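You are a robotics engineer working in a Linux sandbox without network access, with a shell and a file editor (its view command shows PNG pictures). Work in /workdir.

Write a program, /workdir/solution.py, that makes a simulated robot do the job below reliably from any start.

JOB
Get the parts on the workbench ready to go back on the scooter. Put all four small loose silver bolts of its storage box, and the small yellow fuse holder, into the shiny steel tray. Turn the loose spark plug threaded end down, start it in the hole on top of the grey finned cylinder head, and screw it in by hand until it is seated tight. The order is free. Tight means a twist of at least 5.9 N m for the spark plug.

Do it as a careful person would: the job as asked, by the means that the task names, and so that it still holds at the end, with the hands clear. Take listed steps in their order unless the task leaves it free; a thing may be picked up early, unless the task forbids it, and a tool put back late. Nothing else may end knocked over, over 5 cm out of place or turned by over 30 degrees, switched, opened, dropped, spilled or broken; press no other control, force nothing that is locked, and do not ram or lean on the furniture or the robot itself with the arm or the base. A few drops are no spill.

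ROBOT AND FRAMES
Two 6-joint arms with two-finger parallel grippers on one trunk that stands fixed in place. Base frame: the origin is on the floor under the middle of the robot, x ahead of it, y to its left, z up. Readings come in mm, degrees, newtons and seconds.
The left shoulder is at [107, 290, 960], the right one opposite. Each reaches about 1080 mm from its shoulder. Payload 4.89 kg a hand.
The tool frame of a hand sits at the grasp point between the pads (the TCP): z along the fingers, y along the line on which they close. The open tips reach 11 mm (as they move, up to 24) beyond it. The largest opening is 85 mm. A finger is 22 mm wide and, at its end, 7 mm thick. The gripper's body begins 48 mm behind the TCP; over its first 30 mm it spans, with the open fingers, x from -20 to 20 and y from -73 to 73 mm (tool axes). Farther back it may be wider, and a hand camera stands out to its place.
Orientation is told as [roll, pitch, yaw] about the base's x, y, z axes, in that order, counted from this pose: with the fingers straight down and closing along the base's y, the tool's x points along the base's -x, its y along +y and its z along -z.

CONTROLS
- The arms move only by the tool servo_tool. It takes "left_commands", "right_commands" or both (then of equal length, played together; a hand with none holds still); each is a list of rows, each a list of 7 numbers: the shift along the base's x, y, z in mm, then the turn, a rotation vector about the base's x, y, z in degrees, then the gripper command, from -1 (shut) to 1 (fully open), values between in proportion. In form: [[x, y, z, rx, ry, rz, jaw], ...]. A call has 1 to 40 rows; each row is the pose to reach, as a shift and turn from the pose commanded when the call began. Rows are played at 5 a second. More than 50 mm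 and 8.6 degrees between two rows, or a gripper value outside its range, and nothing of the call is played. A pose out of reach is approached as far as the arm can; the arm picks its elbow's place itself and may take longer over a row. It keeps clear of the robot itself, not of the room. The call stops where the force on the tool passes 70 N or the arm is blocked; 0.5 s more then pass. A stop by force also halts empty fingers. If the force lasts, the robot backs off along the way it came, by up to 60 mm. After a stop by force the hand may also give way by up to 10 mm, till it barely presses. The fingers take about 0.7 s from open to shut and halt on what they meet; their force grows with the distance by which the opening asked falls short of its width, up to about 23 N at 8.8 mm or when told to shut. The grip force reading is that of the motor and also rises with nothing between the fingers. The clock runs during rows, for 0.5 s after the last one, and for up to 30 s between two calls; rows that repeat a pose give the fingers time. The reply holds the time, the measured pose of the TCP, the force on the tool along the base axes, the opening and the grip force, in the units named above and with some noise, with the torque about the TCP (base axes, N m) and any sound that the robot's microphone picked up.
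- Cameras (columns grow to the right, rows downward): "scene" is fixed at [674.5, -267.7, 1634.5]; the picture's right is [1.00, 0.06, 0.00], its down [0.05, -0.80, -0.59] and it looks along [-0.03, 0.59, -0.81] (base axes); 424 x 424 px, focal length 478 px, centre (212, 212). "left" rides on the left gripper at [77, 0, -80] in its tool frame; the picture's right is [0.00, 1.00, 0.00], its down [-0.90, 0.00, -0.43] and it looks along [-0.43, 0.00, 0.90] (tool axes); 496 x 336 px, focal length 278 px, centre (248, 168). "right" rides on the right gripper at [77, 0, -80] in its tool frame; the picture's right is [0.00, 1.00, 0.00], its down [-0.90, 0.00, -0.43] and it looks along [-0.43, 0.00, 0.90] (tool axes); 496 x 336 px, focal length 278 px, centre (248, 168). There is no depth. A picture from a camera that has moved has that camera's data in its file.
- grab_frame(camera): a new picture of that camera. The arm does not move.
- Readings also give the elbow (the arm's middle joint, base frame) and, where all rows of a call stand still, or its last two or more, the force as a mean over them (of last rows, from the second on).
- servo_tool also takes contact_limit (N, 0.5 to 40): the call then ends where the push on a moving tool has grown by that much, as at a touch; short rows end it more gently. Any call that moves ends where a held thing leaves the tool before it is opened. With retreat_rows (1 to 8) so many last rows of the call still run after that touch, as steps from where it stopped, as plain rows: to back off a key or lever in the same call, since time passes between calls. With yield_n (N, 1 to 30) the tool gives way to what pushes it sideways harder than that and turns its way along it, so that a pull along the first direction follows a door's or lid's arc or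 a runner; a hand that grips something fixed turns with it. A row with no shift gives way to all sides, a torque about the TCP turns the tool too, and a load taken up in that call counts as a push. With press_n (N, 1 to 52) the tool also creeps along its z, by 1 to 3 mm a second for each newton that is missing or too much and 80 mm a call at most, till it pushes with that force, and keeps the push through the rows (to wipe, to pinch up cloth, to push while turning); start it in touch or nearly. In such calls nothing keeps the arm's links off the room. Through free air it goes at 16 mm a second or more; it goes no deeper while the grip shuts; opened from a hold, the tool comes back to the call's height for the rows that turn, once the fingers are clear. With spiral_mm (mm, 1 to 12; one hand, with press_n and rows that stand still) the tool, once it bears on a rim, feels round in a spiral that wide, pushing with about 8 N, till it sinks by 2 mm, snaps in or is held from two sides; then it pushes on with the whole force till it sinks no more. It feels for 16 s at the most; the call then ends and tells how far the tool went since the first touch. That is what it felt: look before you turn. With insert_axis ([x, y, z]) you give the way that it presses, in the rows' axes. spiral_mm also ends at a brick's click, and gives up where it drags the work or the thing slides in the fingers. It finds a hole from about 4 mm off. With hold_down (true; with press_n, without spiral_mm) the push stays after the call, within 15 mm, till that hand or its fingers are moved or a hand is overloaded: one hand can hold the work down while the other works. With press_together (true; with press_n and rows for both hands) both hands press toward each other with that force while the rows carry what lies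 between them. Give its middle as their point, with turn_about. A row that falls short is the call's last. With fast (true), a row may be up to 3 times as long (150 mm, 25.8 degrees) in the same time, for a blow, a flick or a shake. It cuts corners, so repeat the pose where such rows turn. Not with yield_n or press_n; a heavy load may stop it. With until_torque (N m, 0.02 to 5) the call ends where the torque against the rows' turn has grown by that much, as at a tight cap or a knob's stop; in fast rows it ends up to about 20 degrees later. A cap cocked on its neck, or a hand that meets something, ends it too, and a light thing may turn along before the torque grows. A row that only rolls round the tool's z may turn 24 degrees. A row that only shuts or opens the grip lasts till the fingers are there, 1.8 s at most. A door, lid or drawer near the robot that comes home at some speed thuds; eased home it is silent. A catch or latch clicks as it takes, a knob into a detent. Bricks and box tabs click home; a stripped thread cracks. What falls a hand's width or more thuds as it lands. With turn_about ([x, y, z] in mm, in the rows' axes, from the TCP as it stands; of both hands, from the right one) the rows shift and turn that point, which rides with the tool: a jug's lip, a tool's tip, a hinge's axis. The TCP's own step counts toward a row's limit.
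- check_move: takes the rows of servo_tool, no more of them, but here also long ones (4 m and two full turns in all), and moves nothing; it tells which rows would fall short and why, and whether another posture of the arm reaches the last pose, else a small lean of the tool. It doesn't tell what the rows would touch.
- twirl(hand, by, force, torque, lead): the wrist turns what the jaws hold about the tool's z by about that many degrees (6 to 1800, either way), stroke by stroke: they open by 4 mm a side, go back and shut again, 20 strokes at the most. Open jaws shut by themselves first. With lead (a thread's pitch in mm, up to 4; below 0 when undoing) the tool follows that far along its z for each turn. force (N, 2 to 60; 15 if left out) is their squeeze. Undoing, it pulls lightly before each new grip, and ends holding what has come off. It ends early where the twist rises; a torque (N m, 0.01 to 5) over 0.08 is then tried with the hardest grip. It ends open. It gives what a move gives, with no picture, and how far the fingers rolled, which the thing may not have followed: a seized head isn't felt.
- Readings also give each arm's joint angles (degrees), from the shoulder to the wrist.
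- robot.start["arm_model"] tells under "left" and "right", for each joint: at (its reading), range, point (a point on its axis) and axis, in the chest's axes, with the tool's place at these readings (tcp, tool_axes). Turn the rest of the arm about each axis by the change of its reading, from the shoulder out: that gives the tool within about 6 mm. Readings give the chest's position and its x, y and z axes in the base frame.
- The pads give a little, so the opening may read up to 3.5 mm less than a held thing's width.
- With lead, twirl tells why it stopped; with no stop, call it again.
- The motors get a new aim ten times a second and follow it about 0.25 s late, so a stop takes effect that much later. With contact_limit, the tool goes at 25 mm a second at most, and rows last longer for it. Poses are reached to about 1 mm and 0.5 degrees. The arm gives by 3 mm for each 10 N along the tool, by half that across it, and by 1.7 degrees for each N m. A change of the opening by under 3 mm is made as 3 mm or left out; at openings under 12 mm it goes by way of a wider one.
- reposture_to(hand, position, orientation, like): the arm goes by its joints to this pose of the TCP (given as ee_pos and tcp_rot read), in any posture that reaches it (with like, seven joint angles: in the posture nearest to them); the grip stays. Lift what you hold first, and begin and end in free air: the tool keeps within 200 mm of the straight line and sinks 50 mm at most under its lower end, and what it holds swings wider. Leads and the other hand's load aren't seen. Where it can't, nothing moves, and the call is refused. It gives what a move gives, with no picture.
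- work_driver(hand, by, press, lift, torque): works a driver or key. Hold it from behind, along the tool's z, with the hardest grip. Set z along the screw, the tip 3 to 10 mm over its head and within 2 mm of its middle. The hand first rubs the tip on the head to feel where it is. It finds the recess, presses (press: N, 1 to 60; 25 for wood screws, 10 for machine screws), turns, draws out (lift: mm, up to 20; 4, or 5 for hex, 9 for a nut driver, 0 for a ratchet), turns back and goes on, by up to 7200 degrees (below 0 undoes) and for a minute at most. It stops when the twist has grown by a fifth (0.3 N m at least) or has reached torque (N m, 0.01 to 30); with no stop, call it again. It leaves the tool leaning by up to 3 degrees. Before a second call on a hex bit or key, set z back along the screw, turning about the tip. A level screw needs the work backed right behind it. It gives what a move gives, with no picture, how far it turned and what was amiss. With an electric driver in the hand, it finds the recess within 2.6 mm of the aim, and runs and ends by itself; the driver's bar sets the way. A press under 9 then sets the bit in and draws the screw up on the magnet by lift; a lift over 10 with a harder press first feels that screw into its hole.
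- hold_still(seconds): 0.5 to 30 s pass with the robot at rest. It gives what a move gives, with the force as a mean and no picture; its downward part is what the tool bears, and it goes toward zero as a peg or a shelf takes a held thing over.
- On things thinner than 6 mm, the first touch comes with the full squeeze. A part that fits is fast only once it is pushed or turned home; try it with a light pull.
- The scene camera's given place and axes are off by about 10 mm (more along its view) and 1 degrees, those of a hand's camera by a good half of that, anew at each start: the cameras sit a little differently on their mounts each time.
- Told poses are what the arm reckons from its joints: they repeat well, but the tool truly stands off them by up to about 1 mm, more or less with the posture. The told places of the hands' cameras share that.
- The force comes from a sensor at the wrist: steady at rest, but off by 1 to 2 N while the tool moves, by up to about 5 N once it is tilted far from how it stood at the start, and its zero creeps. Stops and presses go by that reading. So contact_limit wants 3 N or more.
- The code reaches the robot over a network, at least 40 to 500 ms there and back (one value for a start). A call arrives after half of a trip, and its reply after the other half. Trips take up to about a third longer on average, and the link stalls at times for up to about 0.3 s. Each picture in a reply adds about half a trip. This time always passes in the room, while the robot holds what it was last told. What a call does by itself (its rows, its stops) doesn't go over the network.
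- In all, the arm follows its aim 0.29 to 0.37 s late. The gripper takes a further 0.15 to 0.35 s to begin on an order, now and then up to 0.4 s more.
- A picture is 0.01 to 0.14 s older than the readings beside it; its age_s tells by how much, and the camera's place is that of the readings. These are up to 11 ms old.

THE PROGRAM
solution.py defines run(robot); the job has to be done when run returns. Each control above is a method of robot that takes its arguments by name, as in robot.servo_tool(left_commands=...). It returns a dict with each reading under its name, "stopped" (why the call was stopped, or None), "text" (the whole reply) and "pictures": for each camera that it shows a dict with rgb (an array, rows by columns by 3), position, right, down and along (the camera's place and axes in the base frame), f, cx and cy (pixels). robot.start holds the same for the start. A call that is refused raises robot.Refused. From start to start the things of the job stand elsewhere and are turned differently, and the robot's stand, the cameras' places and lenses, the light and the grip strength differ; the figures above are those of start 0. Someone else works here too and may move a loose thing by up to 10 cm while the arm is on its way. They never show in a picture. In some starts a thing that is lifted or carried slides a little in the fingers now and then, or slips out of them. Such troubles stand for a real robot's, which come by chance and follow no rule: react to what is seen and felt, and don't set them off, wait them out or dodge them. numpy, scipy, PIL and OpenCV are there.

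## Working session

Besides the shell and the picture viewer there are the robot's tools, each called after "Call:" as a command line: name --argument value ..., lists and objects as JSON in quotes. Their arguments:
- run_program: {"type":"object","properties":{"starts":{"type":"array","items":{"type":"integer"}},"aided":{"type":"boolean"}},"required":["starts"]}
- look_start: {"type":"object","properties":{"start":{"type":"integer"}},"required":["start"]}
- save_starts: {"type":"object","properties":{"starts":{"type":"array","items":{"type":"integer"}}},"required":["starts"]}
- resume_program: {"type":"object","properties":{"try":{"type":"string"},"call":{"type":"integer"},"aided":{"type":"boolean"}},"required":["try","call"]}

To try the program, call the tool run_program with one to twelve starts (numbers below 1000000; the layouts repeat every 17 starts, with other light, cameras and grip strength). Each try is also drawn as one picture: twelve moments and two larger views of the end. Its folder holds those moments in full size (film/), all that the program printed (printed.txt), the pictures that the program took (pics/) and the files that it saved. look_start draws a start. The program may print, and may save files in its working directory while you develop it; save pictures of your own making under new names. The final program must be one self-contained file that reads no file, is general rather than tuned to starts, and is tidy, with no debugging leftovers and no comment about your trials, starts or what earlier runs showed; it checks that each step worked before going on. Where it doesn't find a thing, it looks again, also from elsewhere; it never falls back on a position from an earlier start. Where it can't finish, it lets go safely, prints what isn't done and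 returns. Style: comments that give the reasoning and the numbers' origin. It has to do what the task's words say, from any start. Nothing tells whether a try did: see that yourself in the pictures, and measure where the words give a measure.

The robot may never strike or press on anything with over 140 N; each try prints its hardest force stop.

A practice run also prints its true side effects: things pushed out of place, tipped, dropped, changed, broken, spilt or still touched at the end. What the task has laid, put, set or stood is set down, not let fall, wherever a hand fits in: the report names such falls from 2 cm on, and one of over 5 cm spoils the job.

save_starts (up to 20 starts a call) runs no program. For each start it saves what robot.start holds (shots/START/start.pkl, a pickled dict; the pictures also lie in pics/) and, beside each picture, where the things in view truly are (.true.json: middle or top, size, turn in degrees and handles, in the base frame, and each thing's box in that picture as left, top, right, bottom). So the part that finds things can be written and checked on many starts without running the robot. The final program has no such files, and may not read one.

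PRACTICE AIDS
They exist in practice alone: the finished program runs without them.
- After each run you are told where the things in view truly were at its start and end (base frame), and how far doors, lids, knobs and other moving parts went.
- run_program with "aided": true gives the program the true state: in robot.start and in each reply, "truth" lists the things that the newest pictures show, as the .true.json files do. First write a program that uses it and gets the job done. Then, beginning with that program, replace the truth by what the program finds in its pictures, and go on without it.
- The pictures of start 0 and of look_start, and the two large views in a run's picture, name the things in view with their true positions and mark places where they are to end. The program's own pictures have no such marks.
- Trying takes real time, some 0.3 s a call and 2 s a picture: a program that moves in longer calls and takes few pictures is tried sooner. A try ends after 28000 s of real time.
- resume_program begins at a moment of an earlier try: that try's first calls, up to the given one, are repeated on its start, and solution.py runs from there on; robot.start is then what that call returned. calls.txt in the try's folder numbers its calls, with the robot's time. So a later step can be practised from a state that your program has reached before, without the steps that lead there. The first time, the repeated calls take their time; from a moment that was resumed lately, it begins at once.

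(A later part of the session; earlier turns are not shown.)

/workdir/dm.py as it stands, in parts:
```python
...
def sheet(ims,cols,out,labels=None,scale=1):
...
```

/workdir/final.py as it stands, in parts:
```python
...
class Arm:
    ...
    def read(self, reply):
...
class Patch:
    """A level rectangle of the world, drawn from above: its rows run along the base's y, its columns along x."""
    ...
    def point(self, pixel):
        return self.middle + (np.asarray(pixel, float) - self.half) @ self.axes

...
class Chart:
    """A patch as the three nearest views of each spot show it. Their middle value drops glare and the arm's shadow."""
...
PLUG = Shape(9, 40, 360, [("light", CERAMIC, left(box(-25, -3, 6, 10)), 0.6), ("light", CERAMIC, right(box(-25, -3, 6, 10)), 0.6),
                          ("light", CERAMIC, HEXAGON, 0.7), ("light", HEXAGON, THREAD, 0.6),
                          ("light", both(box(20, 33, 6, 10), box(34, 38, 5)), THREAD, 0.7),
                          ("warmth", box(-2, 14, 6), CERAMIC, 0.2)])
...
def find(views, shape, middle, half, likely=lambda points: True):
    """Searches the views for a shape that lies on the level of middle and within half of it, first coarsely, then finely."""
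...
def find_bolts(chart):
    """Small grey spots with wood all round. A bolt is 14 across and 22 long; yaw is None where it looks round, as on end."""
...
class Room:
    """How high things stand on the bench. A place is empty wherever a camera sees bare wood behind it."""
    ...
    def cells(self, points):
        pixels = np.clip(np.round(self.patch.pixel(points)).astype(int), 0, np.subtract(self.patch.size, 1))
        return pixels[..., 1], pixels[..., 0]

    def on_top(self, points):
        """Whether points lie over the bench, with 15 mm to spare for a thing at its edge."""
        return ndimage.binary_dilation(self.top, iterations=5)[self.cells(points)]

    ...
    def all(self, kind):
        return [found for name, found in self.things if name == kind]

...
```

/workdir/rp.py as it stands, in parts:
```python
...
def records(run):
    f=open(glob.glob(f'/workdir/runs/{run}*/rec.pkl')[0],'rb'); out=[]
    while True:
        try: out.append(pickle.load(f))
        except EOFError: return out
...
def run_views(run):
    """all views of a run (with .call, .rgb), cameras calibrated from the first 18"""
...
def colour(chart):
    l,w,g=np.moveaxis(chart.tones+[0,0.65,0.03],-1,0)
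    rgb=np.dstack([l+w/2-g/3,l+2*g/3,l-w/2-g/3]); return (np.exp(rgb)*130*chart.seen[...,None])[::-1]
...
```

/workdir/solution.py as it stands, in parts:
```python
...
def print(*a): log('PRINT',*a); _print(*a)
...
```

```bash
cd /workdir; cat > lg.sh <<'E'
#!/bin/bash
# short log of a run
grep -v "stopped: stopped\|PRINT\|let_go\| stow .*-> None\|examine  tray" /workdir/runs/$1*/log.txt | sed -e "s/'//g" -e 's/  */ /g' -e 's/ \[[0-9]*s\]$//' | awk '{ if ($3=="survey") print substr($0,1,'${2:-520}'); else print substr($0,1,200)}'
E
chmod +x lg.sh; ./lg.sh 030_start13 | head -48; echo; ./lg.sh 030_start1/ 2>/dev/null | head -1; grep survey runs/030_start1/log.txt | sed -e "s/'//g" -e 's/  */ /g' | sed 's/.*spanner, F([^)]*)),//' | cut -c1-600
```

```text
 85.8 #65 survey 800.1825744883535 [(head, F(0.99 [ 848. -130. 898.2] 0)), (tray, F(0.94 [ 647.5 -220.5 825.2] 90)), (spanner, F(1.20 [939.5 155.5 811.2] 90)), (fuse, F(0.93 [ 433.5 -285.5 810.2] 2)), (plug, F(1.02 [616.5 -70.5 809.2] 1)), (bolt, F(1.00 [ 548. -308.1 809.2] 91)), (bolt, F(1.00 [ 518. -227.1 809.2] 91)), (bolt, F(1.00 [651.7 -4.3 809.2] None)), (bolt, F(1.00 [522.7 141.3 809.2] None)), (bolt, F(0.50 [500.6 303.4 809.2] -176))]
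 136.2 #76 sight_hole (,,) [ 848. -130. 898.2] -> ([ 849.1 -129.6 897.6],0.3)
 141.2 #79 examine plug F(1.02 [616.5 -70.5 809.2] 1) -> F(1.20 [616.5 -70.5 809.2] 1)
 156.8 #86 pick Opt(8.4 right 30 [591.4 -70.9 825.3] yaw -179 lean [45. 0.8]) (8,13) -> None
 158.4 #87 start_thread [ 849.1 -129.6 898.2] Hold([70.6 -0.9 70.8] [29.5 -0. 53. ]) !! Lost it slipped out of the right hand at [591. -72. 925.]
 244.0 #153 survey 800.1825744883535 [(head, F(0.99 [ 848. -130. 898.2] 0)), (tray, F(0.90 [ 647.5 -220. 825.2] 90)), (spanner, F(1.18 [940.5 156. 811.2] 90)), (fuse, F(0.90 [ 433. -284.5 810.2] 1)), (plug, F(0.98 [1090.5 -293.5 809.2] 206)), (bolt, F(1.00 [ 548.2 -307.2 809.2] 89)), (bolt, F(1.00 [ 905.2 -277. 809.2] 172)), (bolt, F(1.00 [ 518.2 -227.4 809.2] 89)), (bolt, F(1.00 [651.9 -4.2 809.2] None)), (bolt, F(1.00 [523.2 141.5 809.2] None))]
 291.5 #163 sight_hole (,,) [ 848. -130. 898.2] -> ([ 849. -129.7 897.4],0.2)
 295.9 #166 examine plug F(0.98 [1090.5 -293.5 809.2] 206) -> F(1.02 [1084. -312. 809.2] 186)
 295.9 #166 lay_plug_out F(1.02 [1084. -312. 809.2] 186) [ 849. -129.7 898.2] !! Trouble the fingers have no room at the plug
 385.6 #231 survey 800.1825744883535 [(head, F(0.99 [ 848. -130. 898.2] 0)), (tray, F(1.00 [ 647.5 -220. 825.2] 90)), (spanner, F(1.22 [939.5 156. 811.2] 90)), (fuse, F(0.95 [ 433. -285.5 810.2] -1)), (plug, F(1.03 [1092.5 -299.5 809.2] 159)), (bolt, F(1.00 [ 548.3 -307.8 809.2] 88)), (bolt, F(1.00 [ 518.4 -227.5 809.2] 87)), (bolt, F(1.00 [955.5 -94.4 809.2] -174)), (bolt, F(1.00 [652.1 -6. 809.2] None)), (bolt, F(1.00 [522.3 141.6 809.2] None))]
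 435.4 #241 sight_hole (,,) [ 848. -130. 898.2] -> ([ 849. -129.5 897.5],0.2)
 440.4 #244 examine plug F(1.03 [1092.5 -299.5 809.2] 159) -> F(1.00 [1085. -298.5 809.2] 171)
 440.4 #244 lay_plug_out F(1.00 [1085. -298.5 809.2] 171) [ 849. -129.5 898.2] !! Trouble the fingers have no room at the plug
 525.1 #309 survey 800.1825744883535 [(head, F(0.99 [ 848. -130. 898.2] 0)), (tray, F(0.87 [ 647.5 -220. 825.2] 90)), (spanner, F(1.20 [939.5 156. 811.2] 90)), (fuse, F(0.94 [ 433. -284.5 810.2] 2)), (plug, F(1.06 [538.5 -80.5 809.2] -4)), (bolt, F(1.00 [ 548. -308.4 809.2] 92)), (bolt, F(1.00 [ 518.6 -228. 809.2] 91)), (bolt, F(1.00 [650.8 -4.7 809.2] None)), (bolt, F(1.00 [522.2 140.9 809.2] None))]
 567.5 #319 sight_hole (,,) [ 848. -130. 898.2] -> ([ 849. -129.6 897.4],0.2)
 572.3 #322 examine plug F(1.06 [538.5 -80.5 809.2] -4) -> F(1.14 [539.5 -81. 809.2] -4)
 587.9 #329 pick Opt(8.4 right 30 [514.4 -79.2 825.3] yaw 176 lean [44.9 -3.1]) (8,13) -> None
 608.7 #341 start_thread [ 849. -129.6 898.2] Hold([70.8 0.4 70.6] [28.4 0. 53.5]) -> True
 630.2 #353 plug_top [ 849. -129.6 898.2] -> 961.7
 773.3 #418 plug_top [ 849.6 -129.8 898.2] -> 951.5
 889.6 #475 find_flats 16.0 -> 143.4
 900.7 #481 plug_top [ 849.5 -129.8 898.2] -> 943.6
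 900.7 #481 run_down [ 849. -129.6 898.2] -> ([ 849.5 -129.8 898.2],143.4)
 915.8 #489 examine spanner F(1.20 [939.5 156. 811.2] 90) -> F(1.18 [940.5 158. 811.2] 90)
 932.0 #499 pick Opt(0.0 left 24 [934.2 132. 831.8] yaw -88 lean [14.5 28.1]) (9,15) -> None
 957.0 #512 fit_socket Hold([92. 0.5 39.3] [84.6 0. 60. ]) [ 849.5 -129.8 898.2] 143.4 -> -6.9
 957.0 #512 lever [ 849.5 -129.8 898.2] -6.9 !! Trouble no arm reaches the spanners T bar
1040.5 #577 survey 800.1825744883535 [(head, F(0.99 [ 848. -130. 898.2] 0)), (standing plug, F(1.00 [ 849. -129.6 898.2] 0)), (standing spanner, F(1.00 [ 849.5 -129.8 898.2] 0)), (tray, F(0.93 [ 647.5 -220. 825.2] 90)), (fuse, F(0.92 [ 433.5 -285.5 810.2] 2)), (plug, F(0.82 [1095.5 -300. 809.2] 157)), (bolt, F(1.00 [ 548.8 -307.8 809.2] 89)), (bolt, F(1.00 [ 518.7 -227.4 809.2] 90)), (bolt, F(1.00 [651.9 -5.4 809.2] None)), (bolt, F(1.00 [523.1 141.7 809.2] None)), (bolt, F(0.74 [ 962.7 -123. 809.2] -170))]
1040.5 #577 lever [ 849.5 -129.8 898.2] -6.9 !! Trouble no arm reaches the spanners T bar
1153.4 #639 survey 800.1825744883535 [(head, F(0.99 [ 848. -130. 898.2] 0)), (standing plug, F(1.00 [ 849. -129.6 898.2] 0)), (standing spanner, F(1.00 [ 849.5 -129.8 898.2] 0)), (tray, F(0.95 [ 647.5 -220. 825.2] 90)), (fuse, F(0.92 [ 433.5 -285. 810.2] 2)), (plug, F(0.74 [666. 4.5 809.2] 33)), (bolt, F(1.00 [ 548. -307.8 809.2] 91)), (bolt, F(1.00 [ 518.1 -227.4 809.2] 90)), (bolt, F(1.00 [521.5 140.9 809.2] None))]
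1153.4 #639 lever [ 849.5 -129.8 898.2] -6.9 !! Trouble no arm reaches the spanners T bar
1259.6 #701 survey 800.1825744883535 [(head, F(0.99 [ 848. -130. 898.2] 0)), (standing plug, F(1.00 [ 849. -129.6 898.2] 0)), (standing spanner, F(1.00 [ 849.5 -129.8 898.2] 0)), (tray, F(0.87 [ 647.5 -220. 825.2] 90)), (fuse, F(0.93 [ 432.5 -285. 810.2] 3)), (plug, F(0.97 [1091.5 -294. 809.2] 205)), (bolt, F(1.00 [ 547.3 -307.2 809.2] 92)), (bolt, F(1.00 [ 518.8 -228. 809.2] 88)), (bolt, F(1.00 [651.1 -5. 809.2] None)), (bolt, F(1.00 [522.9 141. 809.2] None)), (bolt, F(0.66 [ 968.8 -150.2 809.2] -173))]
1259.6 #701 lever [ 849.5 -129.8 898.2] -6.9 !! Trouble no arm reaches the spanners T bar
1370.5 #764 survey 800.1825744883535 [(head, F(0.99 [ 848. -130. 898.2] 0)), (standing plug, F(1.00 [ 849. -129.6 898.2] 0)), (standing spanner, F(1.00 [ 849.5 -129.8 898.2] 0)), (tray, F(0.99 [ 647.5 -220. 825.2] 90)), (fuse, F(0.94 [ 433.5 -285. 810.2] -1)), (plug, F(0.97 [1093. -299. 809.2] 159)), (bolt, F(1.00 [ 971.5 -348.5 809.2] 121)), (bolt, F(1.00 [ 548.3 -307.8 809.2] 87)), (bolt, F(1.00 [ 518.3 -227.5 809.2] 87)), (bolt, F(1.00 [652.8 -6.1 809.2] None)), (bolt, F(1.00 [522.7 141.8 809.2] None))]
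1370.5 #764 lever [ 849.5 -129.8 898.2] -6.9 !! Trouble no arm reaches the spanners T bar
1408.8 #770 examine fuse F(0.94 [ 433.5 -285. 810.2] -1) -> F(1.07 [ 433.5 -285.5 810.2] -1)
1421.0 #778 pick Opt(1.1 right 38 [ 427.5 -285.4 826.3] yaw 7 lean [0. 0.]) (4,25) -> None
1434.8 #787 set_down [ 629.6 -218.8 831. ] 6 -> True
1462.7 #801 examine bolt F(1.00 [ 971.5 -348.5 809.2] 121) !! Trouble the right arm does not reach [ 918. -319. 1018.]
1462.7 #801 stow bolt F(1.00 [ 971.5 -348.5 809.2] 121) ((-42,18),(-42,-18),(42,-18),(0,-18),(-21,0),(21,-8)) 90.4 !! Trouble the right arm does not reach [ 918. -319. 1018.]
1462.7 #801 examine bolt F(1.00 [ 548.3 -307.8 809.2] 87) !! Trouble the right arm has no clear way to [ 548. -317. 910.]
1462.7 #801 stow bolt F(1.00 [ 548.3 -307.8 809.2] 87) ((-42,18),(-42,-18),(42,-18),(0,-18),(-21,0),(21,-8)) 90.4 !! Trouble the right arm has no clear way to [ 548. -317. 910.]
1462.7 #801 examine bolt F(1.00 [ 518.3 -227.5 809.2] 87) !! Trouble the right arm has no clear way to [ 518. -237. 910.]
1462.7 #801 stow bolt F(1.00 [ 518.3 -227.5 809.2] 87) ((-42,18),(-42,-18),(42,-18),(0,-18),(-21,0),(21,-8)) 90.4 !! Trouble the right arm has no clear way to [ 518. -237. 910.]
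1462.7 #801 examine bolt F(1.00 [652.8 -6.1 809.2] None) !! Trouble the right arm has no clear way to [645. -11. 910.]
1462.7 #801 stow bolt F(1.00 [652.8 -6.1 809.2] None) ((-42,18),(-42,-18),(42,-18),(0,-18),(-21,0),(21,-8)) 90.4 !! Trouble the right arm has no clear way to [645. -11. 910.]
1462.7 #801 examine bolt F(1.00 [522.7 141.8 809.2] None) !! Trouble the right arm has no clear way to [517. 135. 910.]
1462.7 #801 stow bolt F(1.00 [522.7 141.8 809.2] None) ((-42,18),(-42,-18),(42,-18),(0,-18),(-21,0),(21,-8)) 90.4 !! Trouble the right arm has no clear way to [517. 135. 910.]

 (fuse, F(1.03 [518. 252. 809.5] 89)), (plug, F(1.03 [517.5 129.5 808.5] 1)), (bolt, F(1.00 [ 451. -107.2 808.5] 92)), (bolt, F(1.00 [421.3 -27.3 808.5] 94)), (bolt, F(1.00 [354.5 0. 808.5] None)), (bolt, F(0.56 [ 569.9 -736.3 808.5] -157))]
 (tray, F(1.03 [551. -20.5 824.5] 90)), (fuse, F(1.03 [517.5 252. 809.5] 89)), (plug, F(0.70 [1096.5 427.5 808.5] 220)), (bolt, F(1.00 [ 450.4 -107.1 808.5] 92)), (bolt, F(1.00 [420.9 -28. 808.5] 87)), (bolt, F(1.00 [356.1 0.8 808.5] None))]
 (tray, F(0.94 [550. -20.5 824.5] 91)), (fuse, F(0.98 [517.5 251.5 809.5] 89)), (plug, F(0.86 [ 987.5 -812.5 808.5] 121)), (bolt, F(1.00 [ 450.7 -107.7 808.5] 89)), (bolt, F(1.00 [420.6 -27.9 808.5] 90)), (bolt, F(1.00 [355.1 0.3 808.5] None))]
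 (tray, F(1.03 [550.5 -20.5 824.5] 90)), (fuse, F(0.99 [517.5 252. 809.5] 88)), (plug, F(0.83 [ 986.5 -810.5 808.5] 119)), (bolt, F(1.00 [ 451.2 -107.2 808.5] 87)), (bolt, F(1.00 [421. -27.9 808.5] 89)), (bolt, F(1.00 [354.7 1.1 808.5] None)), (bolt, F(0.57 [ 594.3 -689.5 808.5] -155))]
 (tray, F(0.97 [550. -20.5 824.5] 90)), (fuse, F(1.01 [517.5 252. 809.5] 89)), (plug, F(0.91 [995. -93. 808.5] 190)), (bolt, F(1.00 [ 450.7 -107.7 808.5] 89)), (bolt, F(1.00 [420.7 -28.5 808.5] 89)), (bolt, F(1.00 [354.7 -0.2 808.5] None)), (bolt, F(0.82 [904.1 95.9 808.5] -139)), (bolt, F(0.77 [856.4 85.1 808.5] 140)), (bolt, F(0.56 [ 522.9 -750.8 808.5] -158))]
```

```bash
cd /workdir; ./lg.sh 030_start10 600 | grep -v "lever\|survey" | head -60; grep survey runs/030_start10/log.txt | head -2 | sed -e "s/'//g" -e 's/  */ /g' | cut -c1-700; echo;  ./lg.sh 030_start6 900 | head -12
```

```text
 151.8 #75 sight_hole (,,) [799.5 -79.5 897.9] -> ([799.9 -79.7 897.5],0.2)
 157.3 #78 examine plug F(1.05 [567. -20. 808.9] -1) -> F(1.14 [567.5 -19.5 808.9] -1)
 172.0 #87 pick Opt(2.9 right 28 [575.5 -19.6 826. ] yaw -1 lean [0. 0.]) (9,21) -> None
 184.6 #96 set_down [458. -90. 826.] -> True
 184.6 #96 lay_plug_out F(1.14 [567.5 -19.5 808.9] -1) [799.9 -79.7 897.9] -> F(1.00 [450. -90. 808.9] 0)
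 189.1 #100 examine plug F(1.00 [450. -90. 808.9] 0) -> F(1.16 [449. -89.5 808.9] 1)
 205.9 #107 pick Opt(8.2 right 30 [423.9 -89.9 825. ] yaw -179 lean [45. 0.8]) (8,13) -> None
 232.3 #121 start_thread [799.9 -79.7 897.9] Hold([70.7 -0.1 70.7] [29. -0. 52.9]) -> True
 254.2 #133 plug_top [799.9 -79.7 897.9] -> 962.0
 413.2 #198 plug_top [799.9 -79.8 897.9] -> 952.2
 540.4 #254 find_flats 16.0 -> 148.5
 552.0 #260 plug_top [800. -79.8 897.9] -> 944.3
 552.0 #260 run_down [799.9 -79.7 897.9] -> ([800. -79.8 897.9],148.5)
 569.0 #268 examine spanner F(1.23 [890. 205.5 810.9] 90) -> F(1.14 [890. 207.5 810.9] 90)
 587.9 #280 pick Opt(0.0 left 24 [884. 181.4 831.5] yaw -87 lean [14.1 28.3]) (9,15) -> None
 589.8 #281 fit_socket Hold([91.8 -0.3 39.6] [83.6 -0. 59.8]) [800. -79.8 897.9] 148.5 !! Lost it slipped out of the left hand at [885. 201. 968.]
 727.7 #350 examine spanner F(1.21 [896.5 225.5 810.9] 90) -> F(1.18 [895.5 226.5 810.9] 91)
 745.0 #360 pick Opt(0.0 left 24 [889.9 200.3 831.5] yaw -86 lean [13.7 28.5]) (9,15) -> None
 773.7 #375 fit_socket Hold([91.9 -0.1 39.4] [84.6 -0. 59.5]) [800. -79.8 897.9] 148.5 -> -1.6
1160.8 #570 examine fuse F(0.93 [551. 65.5 809.9] 301) -> F(1.10 [551.5 63.5 809.9] 300)
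1170.5 #575 pick Opt(0.4 right 38 [548.5 68.7 826. ] yaw 120 lean [0. 0.]) (4,25) -> None
1184.0 #584 set_down [ 544.4 -204.9 829.8] 6 -> True
1234.7 #613 examine bolt F(1.00 [ 923.3 -276.9 808.9] 126) !! Trouble the bolt is not to be seen near [ 923. -277. 809.]
1234.7 #613 stow bolt F(1.00 [ 923.3 -276.9 808.9] 126) ((-42,18),(-42,-18),(42,-18),(0,-18),(-21,0),(21,-8)) 164.8 !! Trouble the bolt is not to be seen near [ 923. -277. 809.]
1245.1 #619 examine bolt F(1.00 [ 499.6 -257.1 808.9] 89) -> F(1.00 [ 499.5 -257.8 808.9] 88)
1256.9 #626 pick Opt(2.1 right 36 [ 499.5 -257.8 826. ] yaw 73 lean [0. 0.]) (4,25) -> None
1270.0 #635 set_down [ 622.4 -226.5 829.9] 6 -> True
1287.7 #643 examine bolt F(1.00 [ 469.4 -177.9 808.9] 91) -> F(1.00 [ 469.4 -177.9 808.9] 91)
1297.7 #649 pick Opt(3.3 right 27 [ 469.4 -177.9 826. ] yaw 91 lean [0. 0.]) (4,25) -> None
1312.8 #658 set_down [ 632.8 -192.2 830.2] 6 -> True
1319.0 #663 examine bolt F(1.00 [955.5 -48.2 808.9] 86) !! Trouble the right arm finds no place to look at [956. -48. 809.]
1319.0 #663 stow bolt F(1.00 [955.5 -48.2 808.9] 86) ((42,-18),(0,-18),(-21,0),(21,-8)) 164.8 !! Trouble the right arm finds no place to look at [956. -48. 809.]
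1326.8 #666 examine bolt F(1.00 [485.6 12.4 808.9] None) -> F(1.00 [488. 16. 808.9] 50)
1338.0 #673 pick Opt(0.0 right 36 [488. 16. 826.] yaw 50 lean [0. 0.]) (4,25) -> None
1351.3 #682 set_down [ 550.5 -170.2 830.2] 6 -> True
1368.7 #690 examine bolt F(1.00 [485.3 210.4 808.9] None) -> F(1.00 [486.1 212.1 808.9] 56)
1380.0 #697 pick Opt(0.0 right 36 [486.1 212.1 826. ] yaw 56 lean [0. 0.]) (4,25) -> None
1384.2 #699 set_down [ 592. -181.1 830.6] 6 !! Lost it slipped out of the right hand at [ 592. -181. 867.]
1384.2 #699 stow bolt F(1.00 [485.3 210.4 808.9] None) ((0,-18),(-21,0),(21,-8)) 164.8 !! Lost it slipped out of the right hand at [ 592. -181. 867.]
1389.5 #701 heard: thud
1519.4 #767 examine bolt F(1.00 [ 472.9 -297.6 808.9] 77) -> F(1.00 [ 471.8 -300. 808.9] 79)
1528.9 #772 pick Opt(0.3 right 36 [ 471.8 -300. 826. ] yaw 79 lean [0. 0.]) (4,25) -> None
1543.3 #782 set_down [ 592.5 -181.6 829.7] 6 -> True
1551.2 #787 tidy_up -> ()
1559.1 #788 END
 100.4 #65 survey 799.9011745780192 [(head, F(1.05 [799.5 -79.5 897.9] 0)), (tray, F(1.02 [ 599. -114.5 824.9] 167)), (spanner, F(1.23 [890. 205.5 810.9] 90)), (fuse, F(0.95 [551. 65. 809.9] 302)), (plug, F(1.05 [567. -20. 808.9] -1)), (bolt, F(1.00 [ 499.4 -257.1 808.9] 88)), (bolt, F(1.00 [ 470. -177.3 808.9] 87)), (bolt, F(1.00 [484.8 14.1 808.9] None)), (bolt, F(1.00 [485.1 209.9 808.9] None))]
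 687.7 #346 survey 799.9011745780192 [(head, F(1.05 [799.5 -79.5 897.9] 0)), (standing plug, F(1.00 [799.9 -79.7 897.9] 0)), (tray, F(0.88 [ 587.5 -198.5 824.9] 165)), (spanner, F(1.21 [896.5 225.5 810.9] 90)), (fuse, F(0.94 [551. 65.5 809.9] 302)), (bolt, F(1.00 [ 499.6 -257.1 808.9] 89)), (bolt, F(1.00 [ 470.1 -177.3 808.9] 90)), (bolt, F(1.00 [485.1 15.2 808.9] None)), (bolt, F(1.00 [485.1 209.8 808.9] None))]

 81.2 #65 survey 799.465922404196 [(head, F(1.10 [651. 168.5 897.5] 0)), (tray, F(1.00 [472.5 113.5 824.5] 170)), (spanner, F(1.18 [741.5 455.5 810.5] 90)), (fuse, F(0.83 [252. 165.5 809.5] 286)), (plug, F(1.08 [417.5 228.5 808.5] 1)), (bolt, F(1.00 [350.8 -8.1 808.5] 89)), (bolt, F(1.00 [320.3 71.1 808.5] 88)), (bolt, F(1.00 [299.7 115.2 808.5] None)), (bolt, F(0.78 [1007. 334.4 808.5] 79))]
 133.2 #77 sight_hole (,,) [651. 168.5 897.5] -> ([650.6 169. 898.4],0.5)
 140.2 #81 examine plug F(1.08 [417.5 228.5 808.5] 1) -> F(1.16 [418.5 228.5 808.5] 1)
 156.9 #89 pick Opt(8.4 right 30 [393.4 228.1 824.6] yaw -179 lean [45. 0.8]) (8,13) !! Trouble the right arm fell short of [393. 228. 853.]
 241.0 #155 survey 799.465922404196 [(head, F(1.10 [651. 168.5 897.5] 0)), (tray, F(1.02 [472.5 113. 824.5] 171)), (spanner, F(1.18 [741.5 456. 810.5] 90)), (fuse, F(0.97 [249. 166. 809.5] 295)), (plug, F(1.14 [417. 228.5 808.5] 1)), (bolt, F(1.00 [350.7 -7.8 808.5] 90)), (bolt, F(1.00 [320.9 71.3 808.5] 88)), (bolt, F(1.00 [299. 115. 808.5] None)), (bolt, F(0.58 [ 548.9 -695.7 808.5] -141))]
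 284.0 #164 sight_hole (,,) [651. 168.5 897.5] -> ([650.5 168.8 898.3],0.5)
 290.3 #167 examine plug F(1.14 [417. 228.5 808.5] 1) -> F(1.14 [418.5 228.5 808.5] 1)
 304.3 #173 pick Opt(8.4 right 30 [393.4 228.1 824.6] yaw -179 lean [45. 0.8]) (8,13) !! Trouble the right arm fell short of [393. 228. 873.]
 385.0 #236 survey 799.465922404196 [(head, F(1.10 [651. 168.5 897.5] 0)), (tray, F(1.00 [473. 113. 824.5] 171)), (spanner, F(1.18 [741. 455. 810.5] 90)), (plug, F(1.10 [417.5 228. 808.5] -1)), (bolt, F(1.00 [350. -9. 808.5] 88)), (bolt, F(1.00 [320.6 71.4 808.5] 88)), (bolt, F(1.00 [299.4 114.6 808.5] None)), (bolt, F(0.79 [1001.6 -836.8 808.5] 119)), (bolt, F(0.67 [1006.6 -701.3 808.5] 130))]
 427.9 #245 sight_hole (,,) [651. 168.5 897.5] -> ([650.6 168.9 898.1],0.6)
 433.9 #248 examine plug F(1.10 [417.5 228. 808.5] -1) -> F(1.14 [419. 228.5 808.5] 1)
 444.2 #253 pick Opt(0.1 left 36 [427. 228.6 825.6] yaw 1 lean [0. 0.]) (9,21) -> None
```

```bash
cd /workdir; cat >> rp.py <<'E'
def sweeps(run):
    """the survey sweeps of a run: (views, truth by name), with bench and marks"""
    V,b,m,_=run_views(run)
    import re
    ends=[int(x) for x in re.findall(r'#(\d+) survey',open(glob.glob(f'/workdir/runs/{run}*/log.txt')[0]).read())]
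    out=[]
    for e in ends:
        S=[v for v in V if e-64<v.call<=e and abs(v.told[0][2]-1200)<6]
        T={}
        for v in S:
            for t in v.truth or []:
                L=T.setdefault(t['name'],[])
                if all(np.linalg.norm(np.subtract(t['centre'],o['centre']))>5 for o in L): L.append(t)
        out.append((S,T))
    return out,b,m
E
sed -i "s#glob.glob(f'/workdir/runs/{run}\*/#glob.glob(f'/workdir/runs/{run}/#g" rp.py
cat > t_v.py <<'E'
from rp import *
from i_job import *
ims=[]
for run,k,pt in (('030_start1',0,(331,251)),('030_start1',1,(331,251)),('030_start6',0,(230,236)),('030_start6',1,(230,236)),('030_start13',1,(538,-80)),('030_start13',2,(538,-80)),('030_start13',3,(538,-80)),('030_start13',1,(1090,-293)),('030_start13',1,(905,-277)),('030_start13',2,(955,-94)),('030_start13',7,(971,-348)),('030_start1',4,(904,96))):
    if not ims or run!=last: S,b,m=sweeps(run); last=run
    V,T=S[k]; room=Room(V,b,m); c=Chart(V,Patch([*pt,b+9],60,1.2))
    print(run,k,len(V),pt,'top',room.on_top(np.array([*pt,b])),'bulky',room.bulky[room.cells(np.array([*pt,b]))],'carved',room.carved[room.cells(np.array([*pt,b]))],[(round(f.score,2),f.point[:2]) for f in find_bolts(c)],find(V,PLUG,np.array([*pt,b]),15).score,[t['centre'] for t in T.get('spark plug',[])])
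    ims.append(colour(c))
sheet(ims,6,'v/a.png',scale=3)
E
python t_v.py
```

```text
030_start1 0 20 (331, 251) top True bulky True carved 260.0 [(0.25, array([331.8 , 251.42]))] 0.5088453980022372 [[516.0, 130.0, 808.0]]
030_start1 1 20 (331, 251) top True bulky False carved 44.0 [(0.32, array([329.2 , 248.58]))] 0.3101501947436461 [[750.0, 70.0, 912.0]]
030_start6 0 20 (230, 236) top True bulky False carved 0.0 [(0.05, array([224.62, 283.2 ]))] 0.23647472843106349 [[416.0, 230.0, 808.0]]
030_start6 1 20 (230, 236) top True bulky False carved 0.0 [] 0.7951430326355677 [[416.0, 230.0, 808.0]]
030_start13 1 20 (538, -80) top True bulky False carved 16.0 [] 1.0005537379481824 [[539.0, -80.0, 808.0]]
030_start13 2 20 (538, -80) top True bulky False carved 0.0 [] 1.0318817647532879 [[539.0, -80.0, 808.0]]
030_start13 3 20 (538, -80) top True bulky False carved 0.0 [] 1.0569118708059817 [[539.0, -80.0, 808.0]]
030_start13 1 20 (1090, -293) top True bulky False carved 44.0 [] 0.9806330595772246 [[539.0, -80.0, 808.0]]
030_start13 1 20 (905, -277) top True bulky False carved 0.0 [(1.0, array([ 905.15, -277.12])), (0.36, array([ 931.6 , -289.87]))] 0.2108800083833063 [[539.0, -80.0, 808.0]]
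030_start13 2 20 (955, -94) top True bulky False carved 0.0 [(0.95, array([954.57, -94.58]))] 0.2362568121728912 [[539.0, -80.0, 808.0]]
030_start13 7 21 (971, -348) top True bulky False carved 16.0 [(1.0, array([ 971.39, -348.37]))] 0.10944905080821322 [[850.0, -130.0, 912.0]]
030_start1 4 20 (904, 96) top True bulky False carved 0.0 [(0.83, array([903.92,  96.1 ])), (0.78, array([922.66,  37.93]))] 0.0768225892117679 [[750.0, 70.0, 912.0]]
```

View /workdir/v/a.png

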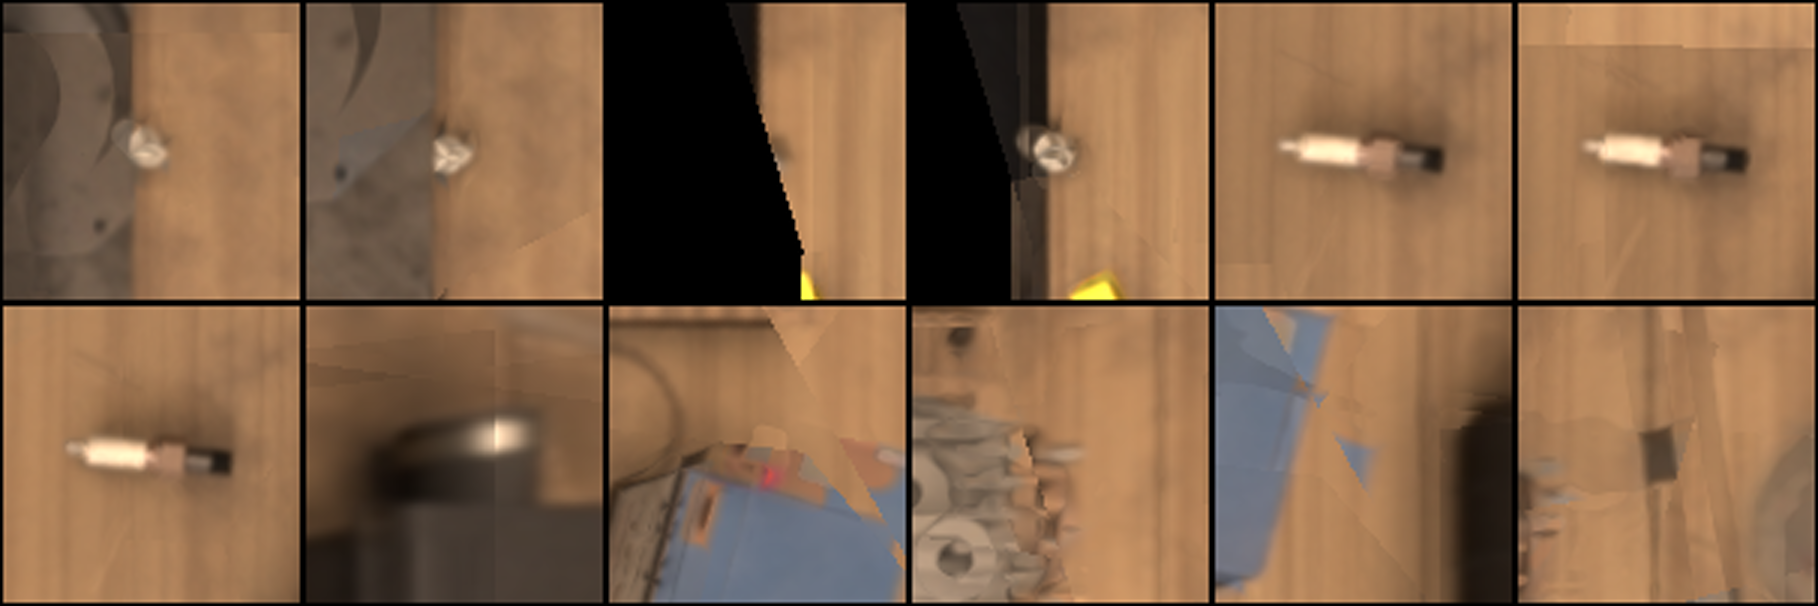

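```bash
cd /workdir; wc -l src/*.py; cat src/head.txt; cat src/a_motion.py
```

```text
  207 src/a_motion.py
  167 src/b_views.py
  194 src/c_find.py
  122 src/d_room.py
  250 src/e_work.py
   96 src/f_parts.py
  208 src/g_plug.py
  177 src/h_spanner.py
   43 src/i_job.py
 1464 total
"""Puts four bolts and a fuse holder into the steel tray, and screws the spark plug into the cylinder head.

The hand cameras look over the bench, which gives their own errors, a height map and the things' places. Each thing is
then found again from close by, taken, and put where it belongs; the fingers' width and the wrist's force check each step.
Lengths are in mm, angles in degrees, and places in the base frame unless a comment says otherwise.
"""
from collections import namedtuple
from functools import cached_property, partial
from itertools import product

import cv2
import numpy as np
from scipy import ndimage, optimize
from scipy.spatial.transform import Rotation
import numpy as np
import cv2
from scipy import ndimage, optimize
from scipy.spatial.transform import Rotation

UP = np.array([0.0, 0.0, 1.0])
TOOL_DOWN = np.diag([-1.0, 1.0, -1.0])      # the tool's axes at roll, pitch, yaw = 0


class Trouble(Exception):
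    """A step did not work; the message says what was seen or felt."""


class Lost(Trouble):
    """What the fingers carried has slipped out."""


def unit(v):
    return np.asarray(v, float) / np.linalg.norm(v)


def turn(rotvec):
    """Rotation matrix of a rotation vector in degrees."""
    return cv2.Rodrigues(np.radians(np.asarray(rotvec, float)))[0]


def rotvec(R):
    return Rotation.from_matrix(R).as_rotvec(degrees=True)


def heading(deg):
    return np.array([np.cos(np.radians(deg)), np.sin(np.radians(deg)), 0.0])


def bearing(v):
    return float(np.degrees(np.arctan2(v[1], v[0])))


def wrap(deg, period=360.0):
    return (deg + period / 2) % period - period / 2


def at(xy, z):
    return np.array([xy[0], xy[1], z], float)


def attitude(yaw, lean=(0.0, 0.0, 0.0)):
    """Tool axes: fingers down and turned by yaw, then swung toward the level vector lean by its length in degrees."""
    return turn(np.cross(lean, UP)) @ turn(yaw * UP) @ TOOL_DOWN


def yaw_and_lean(R):
    """The inverse of attitude."""
    level = at(R[:, 2], 0)
    lean = level / max(np.linalg.norm(level), 1e-9) * np.degrees(np.arccos(np.clip(-R[2, 2], -1, 1)))
    return bearing(-(turn(np.cross(lean, UP)).T @ R)[:, 0]), lean


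class Chain:
    """An arm's kinematics from robot.start["arm_model"], to plan within reach and joint limits."""

    def __init__(self, start, side):
        model = start["arm_model"][side]
        chest, axes = np.array(start["chest position"]), np.array(start["chest axes"]).T
        self.used = [i for i, (low, high) in enumerate(model["range"]) if high > low]
        self.q0 = np.array(model["at"])[self.used]
        self.points = np.array(model["point"])[self.used] @ axes.T + chest
        self.axes = np.array([unit(a) for a in np.array(model["axis"])[self.used] @ axes.T])
        self.tcp, self.tool = axes @ model["tcp"] + chest, axes @ np.array(model["tool_axes"]).T
        self.base = self.points[0]
        # Stay 4 degrees off all stops, and well off the stretched elbow and the flat wrist, where the arm loses a direction.
        self.low, self.high = (np.array(model["range"])[self.used] + [4, -4]).T
        self.low[2] = 14
        self.low[4], self.high[4] = 20, 160

    def forward(self, q):
        R, t, points, axes = np.eye(3), np.zeros(3), [], []
        for point, axis, change in zip(self.points, self.axes, q - self.q0):
            points.append(R @ point + t)
            axes.append(R @ axis)
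            R = R @ turn(axis * change)
            t = points[-1] - R @ point
        return R @ self.tcp + t, R @ self.tool, np.array(points), np.array(axes)

    def follow(self, q, poses):
        """Joint angles at the end of a row of near poses, or None if it leaves the arm's range."""
        for p, R in poses:
            for _ in range(12):
                tcp, tool, points, axes = self.forward(q)
                miss = np.r_[p - tcp, 200 * cv2.Rodrigues(R @ tool.T)[0].ravel()]    # 200 mm weighs a radian
                if np.abs(miss).max() < 0.5:
                    break
                J = np.vstack([np.cross(axes, tcp - points).T, 200 * axes.T])
                q = q + np.clip(np.degrees(np.linalg.solve(J.T @ J + 25 * np.eye(6), J.T @ miss)), -20, 20)
            else:
                return None
            if (q < self.low).any() or (q > self.high).any():
                return None
        return q

    def route(self, q, start, goal, step=45.0):
        """Poses of a straight move, with the wrist going round the way its stops allow; and the last joint angles."""
        (p0, R0), (p1, R1) = start, goal
        (yaw0, lean0), (yaw1, lean1) = yaw_and_lean(R0), yaw_and_lean(R1)
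        short = wrap(yaw1 - yaw0)
        for spin in (short, short - np.copysign(360, short)):
            swing = np.linalg.norm(lean1 - lean0)
            # Rows may be 50 mm and 8.6 degrees apart.
            n = int(np.ceil(max(np.linalg.norm(p1 - p0) / step, (abs(spin) + swing) / 8, 1)))
            poses = [(p0 + (p1 - p0) * s, attitude(yaw0 + spin * s, lean0 + (lean1 - lean0) * s))
                     for s in np.arange(1, n + 1) / n]
            end = self.follow(q, poses)
            if end is not None:
                return poses, end
        return None, None

    def ceiling(self, q, p, R):
        """How high the tool can rise straight up from a pose that it has at the joint angles q."""
        for rise in range(20, 440, 20):
            q = self.follow(q, [(p + rise * UP, R)])
            if q is None:
                break
        return p[2] + max(rise - 30, 0)


class Arm:
    """One arm with its gripper and force sensor."""

    def __init__(self, robot, side):
        self.robot, self.side = robot, side
        self.chain = Chain(robot.start, side)
        self.opening = 85.0
        self.load = None                # points of what the fingers carry, in tool axes
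        self.read(robot.start)

    def read(self, reply):
        get = lambda name: reply[f"{self.side}_{name}"]
        self.p = np.array(get("ee_pos"), float)
        self.R = Rotation.from_euler("xyz", get("tcp_rot"), degrees=True).as_matrix() @ TOOL_DOWN
        self.q = np.array(get("joint angles"), float)[self.chain.used]
        self.force, self.moment = np.array(get("ft_force"), float), np.array(get("moment"), float)
        self.width = float(get("grip_width"))
        if self.load is not None and self.width < 3:
            self.load = None
            raise Lost(f"it slipped out of the {self.side} hand at {np.round(self.p)}")

    def rest(self, seconds=0.5):
        self.read(self.robot.hold_still(seconds=seconds))

    def play(self, rows, **options):
        """Plays rows of shift and turn with the opening last asked for; tells why they were stopped, if so."""
        rows = [[float(v) for v in row] + [self.opening / 42.5 - 1] for row in rows]
        reply = self.robot.servo_tool(**{f"{self.side}_commands": rows}, **options)
        self.read(reply)
        if reply["stopped"] and self.load is not None:
            self.rest()                 # fingers that have lost their load need a moment to shut
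        return reply["stopped"]

    def grip(self, opening):
        self.opening = float(opening)
        self.play([np.zeros(6)])
        return self.width

    def path(self, corners, step=100):
        """The poses of each straight move from where the arm is through the corners, or None if it cannot go there."""
        q, here, legs = self.q, (self.p, self.R), []
        for corner in corners:
            poses, q = self.chain.route(q, here, corner, step)
            if q is None:
                return None
            here, legs = corner, legs + [poses]
        return legs

    def reaches(self, *poses):
        return self.path(poses) is not None

    def move(self, p, R, step=45.0, **options):
        """A straight move; tells why it was stopped, if so."""
        poses = self.chain.route(self.q, (self.p, self.R), (p, R), step)[0]
        if poses is None:
            raise Trouble(f"the {self.side} arm does not reach {np.round(p)}")
        while poses:
            # A call takes 40 rows, and its rotation vectors are unique only below half a turn.
            turns = [rotvec(Rk @ self.R.T) for _, Rk in poses[:40]]
            n = next((k for k, t in enumerate(turns) if np.linalg.norm(t) > 165), len(turns))
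            stopped = self.play([np.r_[pk - self.p, t] for (pk, _), t in zip(poses[:n], turns)], **options)
            if stopped:
                return stopped
            poses = poses[n:]
        return None

    def go(self, p, R, within=3.0):
        """A move through free air. Rows count from the commanded pose, so a second move takes out what the first has missed."""
        for _ in range(3):
            stopped = self.move(p, R)
            if stopped:
                raise Trouble(f"the {self.side} arm was stopped at {np.round(self.p)}: {stopped}")
            # A degree of the tool's turn moves the finger tips and what they hold by about a millimetre.
            miss = max(np.linalg.norm(p - self.p), np.linalg.norm(rotvec(R @ self.R.T)))
            if miss < within:
                return
        if miss > 3:
            raise Trouble(f"the {self.side} arm fell short of {np.round(p)}")

    def feel(self, p, R, step=2.0, limit=4):
        """Moves till the push has grown by limit newtons; tells whether it has. Rows of 2 mm overshoot a touch by about 6 N."""
        return self.move(p, R, step, contact_limit=limit) is not None
```

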